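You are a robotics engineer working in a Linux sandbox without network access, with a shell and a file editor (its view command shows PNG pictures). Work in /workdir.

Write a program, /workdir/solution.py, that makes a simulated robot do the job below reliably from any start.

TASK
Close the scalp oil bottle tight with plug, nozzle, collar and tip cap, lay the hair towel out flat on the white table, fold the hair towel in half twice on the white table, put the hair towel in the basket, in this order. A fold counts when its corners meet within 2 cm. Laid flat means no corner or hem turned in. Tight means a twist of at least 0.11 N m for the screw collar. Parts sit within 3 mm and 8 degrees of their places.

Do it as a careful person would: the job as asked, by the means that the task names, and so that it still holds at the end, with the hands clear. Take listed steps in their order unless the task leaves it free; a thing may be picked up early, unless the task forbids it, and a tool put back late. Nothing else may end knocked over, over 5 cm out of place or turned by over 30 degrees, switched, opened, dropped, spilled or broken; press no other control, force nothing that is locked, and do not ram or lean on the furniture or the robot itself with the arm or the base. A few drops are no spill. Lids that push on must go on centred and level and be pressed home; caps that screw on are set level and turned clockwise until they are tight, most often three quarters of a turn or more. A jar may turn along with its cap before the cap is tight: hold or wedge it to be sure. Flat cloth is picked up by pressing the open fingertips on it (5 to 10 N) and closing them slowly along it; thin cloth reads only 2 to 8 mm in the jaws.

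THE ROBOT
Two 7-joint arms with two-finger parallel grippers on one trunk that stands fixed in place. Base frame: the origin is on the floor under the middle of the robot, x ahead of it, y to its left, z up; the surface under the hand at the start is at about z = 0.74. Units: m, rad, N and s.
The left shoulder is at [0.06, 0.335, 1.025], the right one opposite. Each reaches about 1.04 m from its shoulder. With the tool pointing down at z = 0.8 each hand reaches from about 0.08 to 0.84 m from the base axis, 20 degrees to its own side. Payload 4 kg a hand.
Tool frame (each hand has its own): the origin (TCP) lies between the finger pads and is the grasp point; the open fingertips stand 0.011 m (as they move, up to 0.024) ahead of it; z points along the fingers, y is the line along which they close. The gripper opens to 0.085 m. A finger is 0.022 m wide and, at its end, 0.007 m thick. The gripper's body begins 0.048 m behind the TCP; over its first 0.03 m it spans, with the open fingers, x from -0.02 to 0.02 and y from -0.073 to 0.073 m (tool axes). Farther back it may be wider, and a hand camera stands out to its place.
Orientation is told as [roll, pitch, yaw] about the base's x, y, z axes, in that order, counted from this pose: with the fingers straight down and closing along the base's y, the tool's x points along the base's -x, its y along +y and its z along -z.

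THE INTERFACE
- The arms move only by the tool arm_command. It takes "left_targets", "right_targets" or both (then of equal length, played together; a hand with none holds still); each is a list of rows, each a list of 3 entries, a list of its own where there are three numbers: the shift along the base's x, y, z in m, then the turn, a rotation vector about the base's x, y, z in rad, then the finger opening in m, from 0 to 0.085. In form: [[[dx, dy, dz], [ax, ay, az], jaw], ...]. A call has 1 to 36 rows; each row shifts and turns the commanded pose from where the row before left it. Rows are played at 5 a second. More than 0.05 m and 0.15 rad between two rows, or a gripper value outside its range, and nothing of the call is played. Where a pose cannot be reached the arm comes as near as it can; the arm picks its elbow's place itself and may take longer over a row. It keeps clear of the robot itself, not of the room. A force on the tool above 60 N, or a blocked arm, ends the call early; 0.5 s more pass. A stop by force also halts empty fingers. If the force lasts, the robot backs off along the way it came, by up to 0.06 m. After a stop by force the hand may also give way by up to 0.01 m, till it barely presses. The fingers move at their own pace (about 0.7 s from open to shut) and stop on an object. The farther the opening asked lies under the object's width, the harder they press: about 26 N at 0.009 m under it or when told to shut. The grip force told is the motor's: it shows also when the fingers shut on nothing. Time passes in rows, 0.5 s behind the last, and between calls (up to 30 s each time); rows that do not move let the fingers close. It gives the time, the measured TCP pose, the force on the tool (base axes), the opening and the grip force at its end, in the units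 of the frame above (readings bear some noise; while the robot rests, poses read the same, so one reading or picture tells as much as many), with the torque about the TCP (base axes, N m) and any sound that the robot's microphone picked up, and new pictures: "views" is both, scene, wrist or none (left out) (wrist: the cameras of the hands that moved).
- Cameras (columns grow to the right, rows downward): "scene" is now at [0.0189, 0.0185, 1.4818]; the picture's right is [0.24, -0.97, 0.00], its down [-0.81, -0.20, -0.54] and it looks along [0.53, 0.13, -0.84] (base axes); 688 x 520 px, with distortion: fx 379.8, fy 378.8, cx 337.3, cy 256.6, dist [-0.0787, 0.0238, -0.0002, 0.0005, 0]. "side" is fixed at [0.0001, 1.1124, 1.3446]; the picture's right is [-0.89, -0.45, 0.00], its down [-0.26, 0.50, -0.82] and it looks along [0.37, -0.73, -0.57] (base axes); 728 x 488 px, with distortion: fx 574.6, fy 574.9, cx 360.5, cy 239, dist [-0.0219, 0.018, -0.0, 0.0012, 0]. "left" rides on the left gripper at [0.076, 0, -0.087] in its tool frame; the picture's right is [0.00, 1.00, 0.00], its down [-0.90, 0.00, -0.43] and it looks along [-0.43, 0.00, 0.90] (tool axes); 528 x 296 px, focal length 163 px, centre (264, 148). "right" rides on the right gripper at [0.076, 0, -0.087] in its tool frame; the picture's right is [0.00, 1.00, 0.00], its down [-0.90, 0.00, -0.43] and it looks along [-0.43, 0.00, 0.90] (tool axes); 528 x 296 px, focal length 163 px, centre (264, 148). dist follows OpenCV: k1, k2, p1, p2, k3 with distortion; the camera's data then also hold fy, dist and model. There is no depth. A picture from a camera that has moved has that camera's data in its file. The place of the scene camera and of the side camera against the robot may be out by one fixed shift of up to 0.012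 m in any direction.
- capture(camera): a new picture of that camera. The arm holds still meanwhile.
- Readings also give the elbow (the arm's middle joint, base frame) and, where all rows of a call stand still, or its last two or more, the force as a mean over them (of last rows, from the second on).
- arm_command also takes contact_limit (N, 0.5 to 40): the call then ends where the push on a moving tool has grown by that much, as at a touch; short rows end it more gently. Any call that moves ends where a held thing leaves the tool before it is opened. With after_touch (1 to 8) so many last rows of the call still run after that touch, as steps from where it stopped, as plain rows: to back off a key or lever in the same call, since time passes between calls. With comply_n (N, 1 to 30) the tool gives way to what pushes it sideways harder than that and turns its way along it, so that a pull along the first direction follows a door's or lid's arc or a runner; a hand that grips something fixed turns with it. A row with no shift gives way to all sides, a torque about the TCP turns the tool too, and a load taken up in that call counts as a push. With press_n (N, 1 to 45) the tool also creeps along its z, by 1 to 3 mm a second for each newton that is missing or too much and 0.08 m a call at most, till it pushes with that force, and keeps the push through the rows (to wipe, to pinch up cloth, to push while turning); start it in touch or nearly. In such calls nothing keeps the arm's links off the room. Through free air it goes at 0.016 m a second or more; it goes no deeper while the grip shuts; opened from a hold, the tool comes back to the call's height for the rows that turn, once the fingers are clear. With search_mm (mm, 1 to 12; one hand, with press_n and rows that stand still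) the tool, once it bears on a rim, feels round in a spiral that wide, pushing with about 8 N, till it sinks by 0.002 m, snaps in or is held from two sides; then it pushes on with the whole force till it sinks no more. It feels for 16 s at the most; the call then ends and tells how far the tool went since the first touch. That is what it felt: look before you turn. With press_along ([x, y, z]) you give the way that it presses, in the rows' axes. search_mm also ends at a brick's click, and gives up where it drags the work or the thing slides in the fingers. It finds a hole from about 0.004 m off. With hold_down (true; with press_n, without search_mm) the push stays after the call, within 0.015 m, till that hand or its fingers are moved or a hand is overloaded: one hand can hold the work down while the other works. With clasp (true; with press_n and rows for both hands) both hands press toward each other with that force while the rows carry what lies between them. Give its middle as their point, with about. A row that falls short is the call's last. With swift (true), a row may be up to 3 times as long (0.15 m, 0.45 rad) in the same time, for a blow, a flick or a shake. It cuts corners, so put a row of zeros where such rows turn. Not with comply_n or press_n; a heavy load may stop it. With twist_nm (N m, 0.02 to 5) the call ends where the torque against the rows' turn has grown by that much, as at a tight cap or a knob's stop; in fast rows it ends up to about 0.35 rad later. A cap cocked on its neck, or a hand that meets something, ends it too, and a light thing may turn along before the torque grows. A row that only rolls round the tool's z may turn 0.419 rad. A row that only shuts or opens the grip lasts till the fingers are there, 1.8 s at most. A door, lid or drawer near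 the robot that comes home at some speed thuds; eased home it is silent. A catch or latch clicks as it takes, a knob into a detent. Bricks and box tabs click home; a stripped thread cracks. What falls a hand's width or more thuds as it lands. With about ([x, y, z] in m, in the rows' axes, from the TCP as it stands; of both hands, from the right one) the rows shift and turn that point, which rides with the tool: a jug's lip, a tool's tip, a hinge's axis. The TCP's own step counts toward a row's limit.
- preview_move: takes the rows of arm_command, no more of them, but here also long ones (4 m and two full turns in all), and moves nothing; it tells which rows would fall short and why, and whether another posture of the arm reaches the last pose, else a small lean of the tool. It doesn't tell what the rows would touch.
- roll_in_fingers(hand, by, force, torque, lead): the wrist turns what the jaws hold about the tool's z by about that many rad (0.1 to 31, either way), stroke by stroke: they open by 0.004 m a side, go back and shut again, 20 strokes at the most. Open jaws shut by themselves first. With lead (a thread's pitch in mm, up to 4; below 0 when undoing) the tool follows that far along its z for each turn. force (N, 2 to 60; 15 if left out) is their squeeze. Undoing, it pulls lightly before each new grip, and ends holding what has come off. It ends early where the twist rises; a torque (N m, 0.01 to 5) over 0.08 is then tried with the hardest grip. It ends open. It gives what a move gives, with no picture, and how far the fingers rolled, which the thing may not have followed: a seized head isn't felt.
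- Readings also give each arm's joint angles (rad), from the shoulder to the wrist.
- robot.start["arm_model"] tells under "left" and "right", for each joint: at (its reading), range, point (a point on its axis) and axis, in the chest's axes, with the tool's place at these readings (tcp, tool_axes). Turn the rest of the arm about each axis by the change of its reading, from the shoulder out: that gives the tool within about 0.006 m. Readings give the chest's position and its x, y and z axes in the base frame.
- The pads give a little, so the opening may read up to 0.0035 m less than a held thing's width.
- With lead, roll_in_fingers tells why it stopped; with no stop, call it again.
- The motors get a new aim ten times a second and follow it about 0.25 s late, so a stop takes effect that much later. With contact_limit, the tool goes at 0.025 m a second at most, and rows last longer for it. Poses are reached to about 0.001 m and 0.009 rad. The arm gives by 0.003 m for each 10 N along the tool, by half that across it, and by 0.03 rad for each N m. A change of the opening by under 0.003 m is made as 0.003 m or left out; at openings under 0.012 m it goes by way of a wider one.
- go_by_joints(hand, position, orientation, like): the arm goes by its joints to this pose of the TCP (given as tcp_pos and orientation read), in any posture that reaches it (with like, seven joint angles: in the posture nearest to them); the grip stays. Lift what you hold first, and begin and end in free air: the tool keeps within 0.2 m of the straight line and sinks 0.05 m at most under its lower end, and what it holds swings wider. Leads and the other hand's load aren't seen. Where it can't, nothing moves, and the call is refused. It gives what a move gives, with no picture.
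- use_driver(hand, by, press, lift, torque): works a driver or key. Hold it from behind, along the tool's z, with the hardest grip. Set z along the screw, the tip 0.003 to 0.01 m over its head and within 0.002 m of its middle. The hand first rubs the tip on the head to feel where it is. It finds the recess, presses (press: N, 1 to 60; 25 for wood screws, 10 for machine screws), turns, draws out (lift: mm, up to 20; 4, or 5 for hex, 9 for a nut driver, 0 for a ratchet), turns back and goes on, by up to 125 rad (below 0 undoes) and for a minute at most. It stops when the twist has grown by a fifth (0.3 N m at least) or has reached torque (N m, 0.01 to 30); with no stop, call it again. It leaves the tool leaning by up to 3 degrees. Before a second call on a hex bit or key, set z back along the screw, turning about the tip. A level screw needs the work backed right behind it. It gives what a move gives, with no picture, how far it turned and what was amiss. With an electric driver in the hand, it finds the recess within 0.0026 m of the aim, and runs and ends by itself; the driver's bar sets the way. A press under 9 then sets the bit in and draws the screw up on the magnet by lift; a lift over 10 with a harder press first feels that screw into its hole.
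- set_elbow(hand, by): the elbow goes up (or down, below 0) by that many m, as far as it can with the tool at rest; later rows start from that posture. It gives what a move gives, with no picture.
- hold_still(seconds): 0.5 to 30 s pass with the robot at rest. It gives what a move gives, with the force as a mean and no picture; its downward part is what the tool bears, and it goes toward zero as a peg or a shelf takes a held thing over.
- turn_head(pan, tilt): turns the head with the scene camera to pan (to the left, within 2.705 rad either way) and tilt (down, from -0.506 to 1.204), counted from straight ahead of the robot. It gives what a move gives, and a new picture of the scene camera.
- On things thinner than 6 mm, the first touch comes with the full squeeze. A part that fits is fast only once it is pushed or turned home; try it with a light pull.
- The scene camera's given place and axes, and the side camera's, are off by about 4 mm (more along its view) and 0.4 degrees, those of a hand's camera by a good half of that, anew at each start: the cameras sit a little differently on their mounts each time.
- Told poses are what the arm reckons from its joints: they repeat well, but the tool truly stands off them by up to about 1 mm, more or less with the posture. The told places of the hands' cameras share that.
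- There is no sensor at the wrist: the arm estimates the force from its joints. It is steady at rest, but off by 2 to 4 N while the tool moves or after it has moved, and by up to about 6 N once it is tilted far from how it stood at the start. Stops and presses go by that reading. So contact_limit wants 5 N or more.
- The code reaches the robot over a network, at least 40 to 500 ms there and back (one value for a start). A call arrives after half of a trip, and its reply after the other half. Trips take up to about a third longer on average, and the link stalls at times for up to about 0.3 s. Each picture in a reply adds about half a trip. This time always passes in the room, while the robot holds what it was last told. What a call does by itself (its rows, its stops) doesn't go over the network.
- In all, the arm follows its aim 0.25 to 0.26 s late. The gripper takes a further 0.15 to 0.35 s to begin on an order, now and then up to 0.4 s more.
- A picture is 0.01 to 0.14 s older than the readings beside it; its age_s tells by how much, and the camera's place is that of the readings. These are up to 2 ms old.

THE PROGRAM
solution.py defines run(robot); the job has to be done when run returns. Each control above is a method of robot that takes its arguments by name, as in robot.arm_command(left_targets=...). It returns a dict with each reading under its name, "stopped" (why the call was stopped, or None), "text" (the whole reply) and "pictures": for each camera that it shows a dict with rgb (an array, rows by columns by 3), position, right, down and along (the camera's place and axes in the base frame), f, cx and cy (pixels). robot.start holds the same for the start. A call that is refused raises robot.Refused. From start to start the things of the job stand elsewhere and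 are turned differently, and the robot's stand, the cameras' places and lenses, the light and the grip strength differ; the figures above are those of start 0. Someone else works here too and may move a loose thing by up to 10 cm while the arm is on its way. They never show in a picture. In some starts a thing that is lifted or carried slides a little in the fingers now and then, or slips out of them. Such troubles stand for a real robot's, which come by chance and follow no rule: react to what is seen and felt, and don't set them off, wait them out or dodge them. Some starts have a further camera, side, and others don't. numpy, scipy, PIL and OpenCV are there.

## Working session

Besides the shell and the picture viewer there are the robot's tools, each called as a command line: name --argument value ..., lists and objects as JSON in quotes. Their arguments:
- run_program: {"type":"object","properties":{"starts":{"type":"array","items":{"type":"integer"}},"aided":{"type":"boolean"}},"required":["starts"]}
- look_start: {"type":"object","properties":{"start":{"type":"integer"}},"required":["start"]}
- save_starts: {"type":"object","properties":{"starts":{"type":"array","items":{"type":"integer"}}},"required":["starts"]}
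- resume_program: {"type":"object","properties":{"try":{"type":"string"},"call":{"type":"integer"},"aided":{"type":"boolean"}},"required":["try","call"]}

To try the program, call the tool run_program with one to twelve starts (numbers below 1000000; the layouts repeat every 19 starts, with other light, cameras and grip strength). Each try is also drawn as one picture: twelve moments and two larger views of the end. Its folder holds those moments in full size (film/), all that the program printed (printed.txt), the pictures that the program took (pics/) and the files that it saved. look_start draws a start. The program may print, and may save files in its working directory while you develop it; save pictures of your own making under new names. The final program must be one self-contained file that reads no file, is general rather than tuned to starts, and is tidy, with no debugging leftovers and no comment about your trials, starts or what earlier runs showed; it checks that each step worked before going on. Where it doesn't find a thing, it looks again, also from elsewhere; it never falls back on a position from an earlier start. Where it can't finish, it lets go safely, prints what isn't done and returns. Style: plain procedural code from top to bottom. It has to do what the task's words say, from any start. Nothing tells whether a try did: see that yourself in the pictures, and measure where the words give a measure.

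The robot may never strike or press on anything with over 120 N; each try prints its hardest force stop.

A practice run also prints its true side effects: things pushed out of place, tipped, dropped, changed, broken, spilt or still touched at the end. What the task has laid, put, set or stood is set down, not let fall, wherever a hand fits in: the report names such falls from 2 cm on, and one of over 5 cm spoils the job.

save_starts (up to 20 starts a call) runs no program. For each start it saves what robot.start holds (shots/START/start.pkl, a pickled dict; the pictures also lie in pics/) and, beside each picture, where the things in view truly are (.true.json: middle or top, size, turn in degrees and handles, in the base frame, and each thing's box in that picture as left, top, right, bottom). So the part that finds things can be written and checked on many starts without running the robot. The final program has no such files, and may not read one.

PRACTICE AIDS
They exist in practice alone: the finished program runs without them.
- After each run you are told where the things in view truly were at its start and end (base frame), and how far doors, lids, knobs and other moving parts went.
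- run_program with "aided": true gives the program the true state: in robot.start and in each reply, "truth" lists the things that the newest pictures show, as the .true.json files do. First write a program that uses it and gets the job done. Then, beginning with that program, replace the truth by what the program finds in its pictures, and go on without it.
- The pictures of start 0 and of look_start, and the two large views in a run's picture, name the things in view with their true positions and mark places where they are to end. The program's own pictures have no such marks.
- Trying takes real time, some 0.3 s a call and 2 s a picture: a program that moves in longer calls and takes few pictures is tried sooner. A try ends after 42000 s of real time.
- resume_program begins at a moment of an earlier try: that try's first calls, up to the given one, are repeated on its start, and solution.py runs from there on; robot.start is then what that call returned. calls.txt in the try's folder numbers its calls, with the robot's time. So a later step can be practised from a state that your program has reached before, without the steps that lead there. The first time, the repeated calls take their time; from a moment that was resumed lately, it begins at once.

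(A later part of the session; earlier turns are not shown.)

```bash
cd /workdir && ls && wc -l dev/*.py && cat tools/mk.sh
```

```text
__pycache__
dev
pics
runs
shots
solution.py
start0
tools
v
     7 dev/b0.py
    44 dev/b1.py
    45 dev/b2.py
   117 dev/b3.py
    11 dev/b4.py
   193 dev/base.py
   171 dev/base_029.py
    30 dev/cal.py
    51 dev/cl.py
    39 dev/dbg.py
    21 dev/e1.py
    33 dev/e2.py
    12 dev/e3.py
    31 dev/e4.py
    64 dev/e5.py
    24 dev/e5lib.py
    48 dev/e6.py
    27 dev/e7.py
    32 dev/e7lib.py
     5 dev/ids.py
    31 dev/r1.py
    29 dev/r2.py
    41 dev/see.py
   410 dev/towel.py
   390 dev/towel_029.py
   278 dev/towel_old.py
  2184 total
cd /workdir && cat dev/base.py dev/ids.py dev/see.py dev/cal.py dev/dbg.py dev/towel.py "$@" > solution.py && python3 -m py_compile solution.py
```

```bash
cd /workdir && cat dev/base.py dev/ids.py dev/see.py dev/cal.py dev/dbg.py
```

```text
import itertools
import time
import cv2
import numpy as np
from scipy import ndimage, optimize
from scipy.spatial.transform import Rotation

HANDS = ("left", "right")
SHOULDER = {"left": np.array([0.06, 0.335, 1.025]), "right": np.array([0.06, -0.335, 1.025])}
DOWN = np.diag([-1.0, 1.0, -1.0])
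OPEN = 0.085

now = {}
jaws = {"left": OPEN, "right": OPEN}
mounts = {"left": np.zeros(3), "right": np.zeros(3)}


def rot(vector):
    return Rotation.from_rotvec(vector).as_matrix()


def unit(vector):
    return np.asarray(vector, float) / (np.linalg.norm(vector) + 1e-12)


def heading(vector):
    return float(np.arctan2(vector[1], vector[0]))


def toward(angle):
    return np.array([np.cos(angle), np.sin(angle)])


def nearest_turn(angle, wanted, period=2 * np.pi):
    return angle + period * np.round((wanted - angle) / period)


def note(reply):
    """Keeps a reply's readings, and puts the hands' cameras where they truly sit."""
    now.update(reply)
    now["pictures"] = {name: dict(picture) for name, picture in (reply.get("pictures") or {}).items()}
    for name, picture in now["pictures"].items():
        picture["axes"] = np.array([picture["right"], picture["down"], picture["along"]])
        picture["position"] = picture["position"] + mounts.get(name, np.zeros(3)) @ picture["axes"]
    return now


def tcp(hand):
    return np.array(now[hand + "_tcp_pos"], float)


def width(hand):
    return now[hand + "_width"]


def tool_axes(pose):
    """A pose is x, y, z, the yaw of the upright tool, and its lean about the base's x and y."""
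    return rot([pose[4], pose[5], 0]) @ rot([0, 0, pose[3]]) @ DOWN


def pose_of(hand):
    axes = Rotation.from_euler("xyz", now[hand + "_orientation"]).as_matrix() @ DOWN
    lean = np.cross([0, 0, -1], axes[:, 2])
    lean = unit(lean) * np.arctan2(np.linalg.norm(lean), -axes[2, 2])
    wound = now[hand + "_joint angles"][6] * (-1 if hand == "left" else 1)
    yaw = nearest_turn(heading(-(rot(-lean) @ axes)[:, 0]), easy_yaw(hand, tcp(hand)) + wound)
    return np.array([*tcp(hand), yaw, lean[0], lean[1]])


def easy_yaw(hand, place):
    """The yaw at which the last joint stands in the middle of its range."""
    return heading(np.asarray(place[:2]) - SHOULDER[hand][:2]) - np.pi


def reachable(hand, pose):
    upper, fore, wrist = 0.421, 0.314, 0.31
    fingers = tool_axes(pose)[:, 2]
    line = pose[:3] - wrist * fingers - SHOULDER[hand]
    span = np.linalg.norm(line)
    if not 0.28 < span < 0.722:
        return False
    line /= span
    along = (upper ** 2 - fore ** 2 + span ** 2) / (2 * span)
    elbow = along * line + np.sqrt(upper ** 2 - along ** 2) * unit(np.array([0, 0, 1]) - line[2] * line)
    return (span * line - elbow) @ fingers / fore > np.cos(1.8)


def pose_at(hand, place, yaw=None):
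    """The pose at a place, leaning from or to the shoulder no more than the reach asks for."""
    out = toward(easy_yaw(hand, place) + np.pi)
    yaw = easy_yaw(hand, place) if yaw is None else yaw
    way = 1 if np.linalg.norm(np.add(place, [0, 0, 0.31]) - SHOULDER[hand]) > 0.28 else -1
    for angle in way * np.arange(0, 1.6, 0.02):
        pose = np.array([*place, yaw, angle * out[1], -angle * out[0]])
        if reachable(hand, pose):
            break
    return pose


def level_pose(hand, place, yaw):
    """The pose at a place with both fingertips at one height: it leans only about the line along which they close."""
    out = easy_yaw(hand, place) + np.pi
    way = nearest_turn(yaw, out, np.pi)
    for lean in np.arange(0, 0.62, 0.02):
        twist = np.sign(out - way) * min(abs(out - way), 2 * lean, 0.25)
        x, y = toward(way + twist)
        pose = np.array([*place, yaw + twist, lean * y, -lean * x])
        if reachable(hand, pose):
            return pose
    return pose_at(hand, place, yaw)


def row(first, second, jaw):
    turn = Rotation.from_matrix(tool_axes(second) @ tool_axes(first).T).as_rotvec()
    return [(second - first)[:3].tolist(), turn.tolist(), float(jaw)]


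def still(jaw, count=1):
    return [[[0, 0, 0], [0, 0, 0], float(jaw)] for _ in range(count)]


def play(robot, rows, **options):
    count = len(next(iter(rows.values())))
    for first in range(0, count, 36):
        part = {hand + "_targets": own[first:first + 36] for hand, own in rows.items()}
        reply = note(robot.arm_command(**part, **options))
        for hand, own in rows.items():
            jaws[hand] = own[first:first + 36][-1][2]
        if reply["stopped"]:
            break
    return reply


def travel(robot, paths, step=0.045, jaw=None, **options):
    """Takes each hand through its list of poses; the hands pass their n-th poses together."""
    at = {hand: pose_of(hand) for hand in paths}
    rows = {hand: [] for hand in paths}
    for leg in zip(*paths.values()):
        goals = dict(zip(paths, leg))
        need = max(max(np.linalg.norm(goals[h][:3] - at[h][:3]) / step,
                       np.linalg.norm(goals[h][3:] - at[h][3:]) / 0.135) for h in paths)
        for hand in paths:
            poses = np.linspace(at[hand], goals[hand], max(1, int(np.ceil(need))) + 1)
            rows[hand] += [row(a, b, jaws[hand] if jaw is None else jaw) for a, b in zip(poses, poses[1:])]
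        at = goals
    return play(robot, rows, **options)


def move(robot, hand, *poses, **options):
    return travel(robot, {hand: poses}, **options)


def straighten(robot, hand, pose):
    """Takes a free hand to a pose with the elbow over the line from shoulder to wrist, if the arm is twisted."""
    if abs(now[hand + "_joint angles"][2]) < 1.2 and now[hand + "_joint angles"][1] > -0.2:
        return
    way = -1 if hand == "left" else 1
    easy = easy_yaw(hand, pose)
    like = [way * (easy + np.pi), 0.4, 0.0, 1.4, 0.0, 1.35, way * (pose[3] - easy)]
    orientation = Rotation.from_matrix(tool_axes(pose) @ DOWN).as_euler("xyz")
    try:
        note(robot.go_by_joints(hand=hand, position=pose[:3].tolist(), orientation=orientation.tolist(), like=like))
        log("straightened", hand, now[hand + "_joint angles"], *brief(now))
    except robot.Refused as refusal:
        print("The", hand, "arm keeps its posture:", refusal)


def shifted(pose, dx=0.0, dy=0.0, dz=0.0):
    return pose + np.array([dx, dy, dz, 0, 0, 0])


def begin(robot):
    note(robot.start)
    for hand in HANDS:
        if hand in now["pictures"] and width(hand) > 0.084:
            mounts[hand] = mount_error(now["pictures"][hand])[0]
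        jaws[hand] = 0.0 if now[hand + "_finger_force"] > 3 else min(OPEN, width(hand))


def truth(name):
    for t in now["truth"]:
        if t["name"] == name:
            return t


def brief(reply):
    return [l[:160] for l in reply["text"].split("\n") if not any(l.startswith(k) for k in ("clock", "left_", "right_", "chest", "head", "left joints", "right joints"))]


def show(tag, hand):
    print(tag, "t", now["clock"], "r", round(time.time() - T0), hand[0], pose_of(hand).round(3).tolist(), "F", now[hand + "_force"], "w", now[hand + "_width"], now[hand + "_finger_force"], *brief(now), flush=True)

T0 = time.time()
IDS = {0: [0.4956, 0.5236], 1: [0.4213, 0.3453], 2: [0.3773, 0.4407], 3: [0.5092, 0.4599], 4: [0.4589, 0.5895], 5: [0.4398, 0.6105], 6: [0.3798, 0.4988], 7: [0.424, 0.4887], 8: [0.4046, 0.463], 9: [0.5095, 0.5709], 10: [0.1635, 0.6577], 11: [0.4874, 0.4708], 12: [0.441, 0.4458], 13: [0.3964, 0.4852], 14: [0.4388, 0.6112], 15: [0.3373, 0.4843], 16: [0.3942, 0.4878], 17: [0.4633, 0.5011], 18: [0.4355, 0.4515]}

def start_id(robot):
    p = np.array(robot.start["left_tcp_pos"][:2])
    return min(IDS, key=lambda i: np.linalg.norm(p - IDS[i]))

def sample(picture, points):
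    """The colours that a picture shows at points of the base frame; NaN where it doesn't show them."""
    seen = (points - picture["position"]) @ picture["axes"].T
    depth = np.where(seen[..., 2] > 0.01, seen[..., 2], np.nan)
    x, y = seen[..., 0] / depth, seen[..., 1] / depth
    k1, k2 = picture.get("dist", (0, 0))[:2]
    bend = 1 + k1 * (x * x + y * y) + k2 * (x * x + y * y) ** 2
    at = [picture["cy"] + picture.get("fy", picture["f"]) * y * bend - 0.5, picture["cx"] + picture["f"] * x * bend - 0.5]
    at = np.nan_to_num(at, nan=-9)
    return np.stack([ndimage.map_coordinates(picture["rgb"][..., i], at, float, order=1, cval=np.nan) for i in range(3)], -1)


def tones(rgb):
    """Lightness, redness and blueness, as logarithms."""
    red, green, blue = np.moveaxis(np.log(rgb + 12.0), -1, 0)
    return np.stack([green, red - green, blue - green], -1)


def rings(picture, xy, z, radii):
    """The tones on rings round a place: radius by angle."""
    around = toward(np.linspace(0, 2 * np.pi, 48, endpoint=False)).T
    points = np.asarray(xy) + radii[:, None, None] * around
    return tones(sample(picture, np.dstack([points, np.full(points.shape[:2], z)])))


def round_middle(picture, xy, z, radius):
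    """The middle of a round thing seen from above, near xy, and the share of its edges that run round it."""
    radii = np.arange(0.45 * radius, radius + 0.003, 0.0005)

    def edges(at):
        return np.nan_to_num(np.diff(rings(picture, at, z, radii), axis=0)) * [0.5, 1, 1]

    def blur(at):
        return -np.sum(edges(at).mean(axis=1) ** 2)

    steps = np.arange(-0.008, 0.0081, 0.002)
    first = min((xy + [dx, dy] for dx in steps for dy in steps), key=blur)
    simplex = first + np.array([[0, 0], [0.001, 0], [0, 0.001]])
    best = optimize.minimize(blur, first, method="Nelder-Mead", options={"initial_simplex": simplex, "xatol": 2e-5})
    return best.x, -best.fun / (np.sum((edges(best.x) ** 2).mean(axis=1)) + 1e-9)


LENS = np.array([0.076, 0.0, -0.087])
LENS_AXES = np.array([[0.0, 1.0, 0.0], [-0.903, 0.0, -0.43], [-0.43, 0.0, 0.903]])
PAD = dict(tip=0.0098, root=-0.0246, near=0.0098, far=-0.0095, inner=0.0423, middle=0.0454, outer=0.0506)


def mount_error(picture, first=None):
    """How far a hand's camera sits off its told place, in its own axes, from the edges of the open finger pads."""
    tip, root, near, far, inner, middle, outer = PAD.values()
    edges = np.array([[(near, inner, tip), (near, outer, tip)], [(near, middle, root), (near, outer, root)],
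                      [(near, middle, tip), (near, middle, root)], [(near, outer, tip), (near, outer, root)],
                      [(far, inner, tip), (far, inner, root)], [(near, inner, tip), (far, inner, tip)]])
    edges = (np.concatenate([edges, edges * [1, -1, 1]]) - LENS) @ LENS_AXES.T
    points = edges[:, :1] + np.linspace(0.15, 0.85, 12)[:, None] * (edges[:, 1:] - edges[:, :1])
    light = np.sqrt(picture["rgb"].mean(2) + 4.0)
    slopes = [ndimage.gaussian_filter(light, 1.0, order=order) for order in ((0, 1), (1, 0))]

    def misfit(error):
        seen = points - error
        at = picture["f"] * seen[..., :2] / seen[..., 2:] + [picture["cx"] - 0.5, picture["cy"] - 0.5]
        slope = np.stack([ndimage.map_coordinates(part, [at[..., 1], at[..., 0]], order=1).mean(1) for part in slopes], 1)
        run = at[:, -1] - at[:, 0]
        steep = np.abs(slope[:, 0] * run[:, 1] - slope[:, 1] * run[:, 0]) / np.linalg.norm(run, axis=1)
        return -np.sum(np.log(steep + 0.15))

    steps = np.arange(-0.006, 0.0061, 0.001)
    if first is None: first = np.array(min(itertools.product(steps, steps, 1.5 * steps), key=misfit))
    best = optimize.minimize(misfit, first, method="Nelder-Mead", options={"initial_simplex": first + 0.0006 * np.eye(4, 3), "xatol": 2e-5})
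    return best.x, best.fun

place = {}
V = {}
LOG = open("log.txt", "w")


def log(*what):
    print(*what, file=LOG, flush=True)


def show(tag, hand):
    log(tag, "t", now["clock"], "r", round(time.time() - T0), hand[0], pose_of(hand).round(3).tolist(), "F", now[hand + "_force"], "w", now[hand + "_width"], now[hand + "_finger_force"], *brief(now))


def corners(tag):
    t = now.get("truth") and truth("hair towel")
    log("  ", tag, now["clock"], t and (np.array(t["own_corners"]) * 1000).round().astype(int).tolist(), t and t["lies_open"], "box", t and (np.array(t["corners"])[:, :2] * 1000).round().astype(int).tolist(), "top", t and t["top_z"])
    return t and np.array(t["own_corners"])


count = [0]


def seen(outline, picture, middle, z):
    count[0] += 1
    steps = np.arange(-0.4, 0.4, CELL)
    xy = np.stack(np.meshgrid(middle[0] - steps, middle[1] - steps, indexing="ij"), -1)
    im = np.nan_to_num(sample(picture, np.dstack([xy, np.full(xy.shape[:2], z)]))).astype(np.uint8)[..., ::-1].copy()
    px = lambda p: tuple(int(round(v)) for v in ((middle - p[:2] + 0.4) / CELL)[::-1])
    c = corners("look %d" % count[0])
    if outline is not None:
        for tip in tips_of(outline):
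            cv2.circle(im, px(tip["xy"]), 4, (0, 0, 255), 1)
        q, g = four_corners(outline)
        log("   quad", (q * 1000).round().astype(int).tolist(), round(g, 4), "tips", [(t["xy"].round(3).tolist(), round(float(t["angle"]), 2)) for t in tips_of(outline)], "hems", [(round(h["body"], 1), round(float(h["flaw"]), 3)) for h in straight_hems(outline)])
    if c is not None:
        for p in c:
            cv2.circle(im, px(p), 2, (255, 0, 255), -1)
    cv2.imwrite("look%02d.png" % count[0], im)
```

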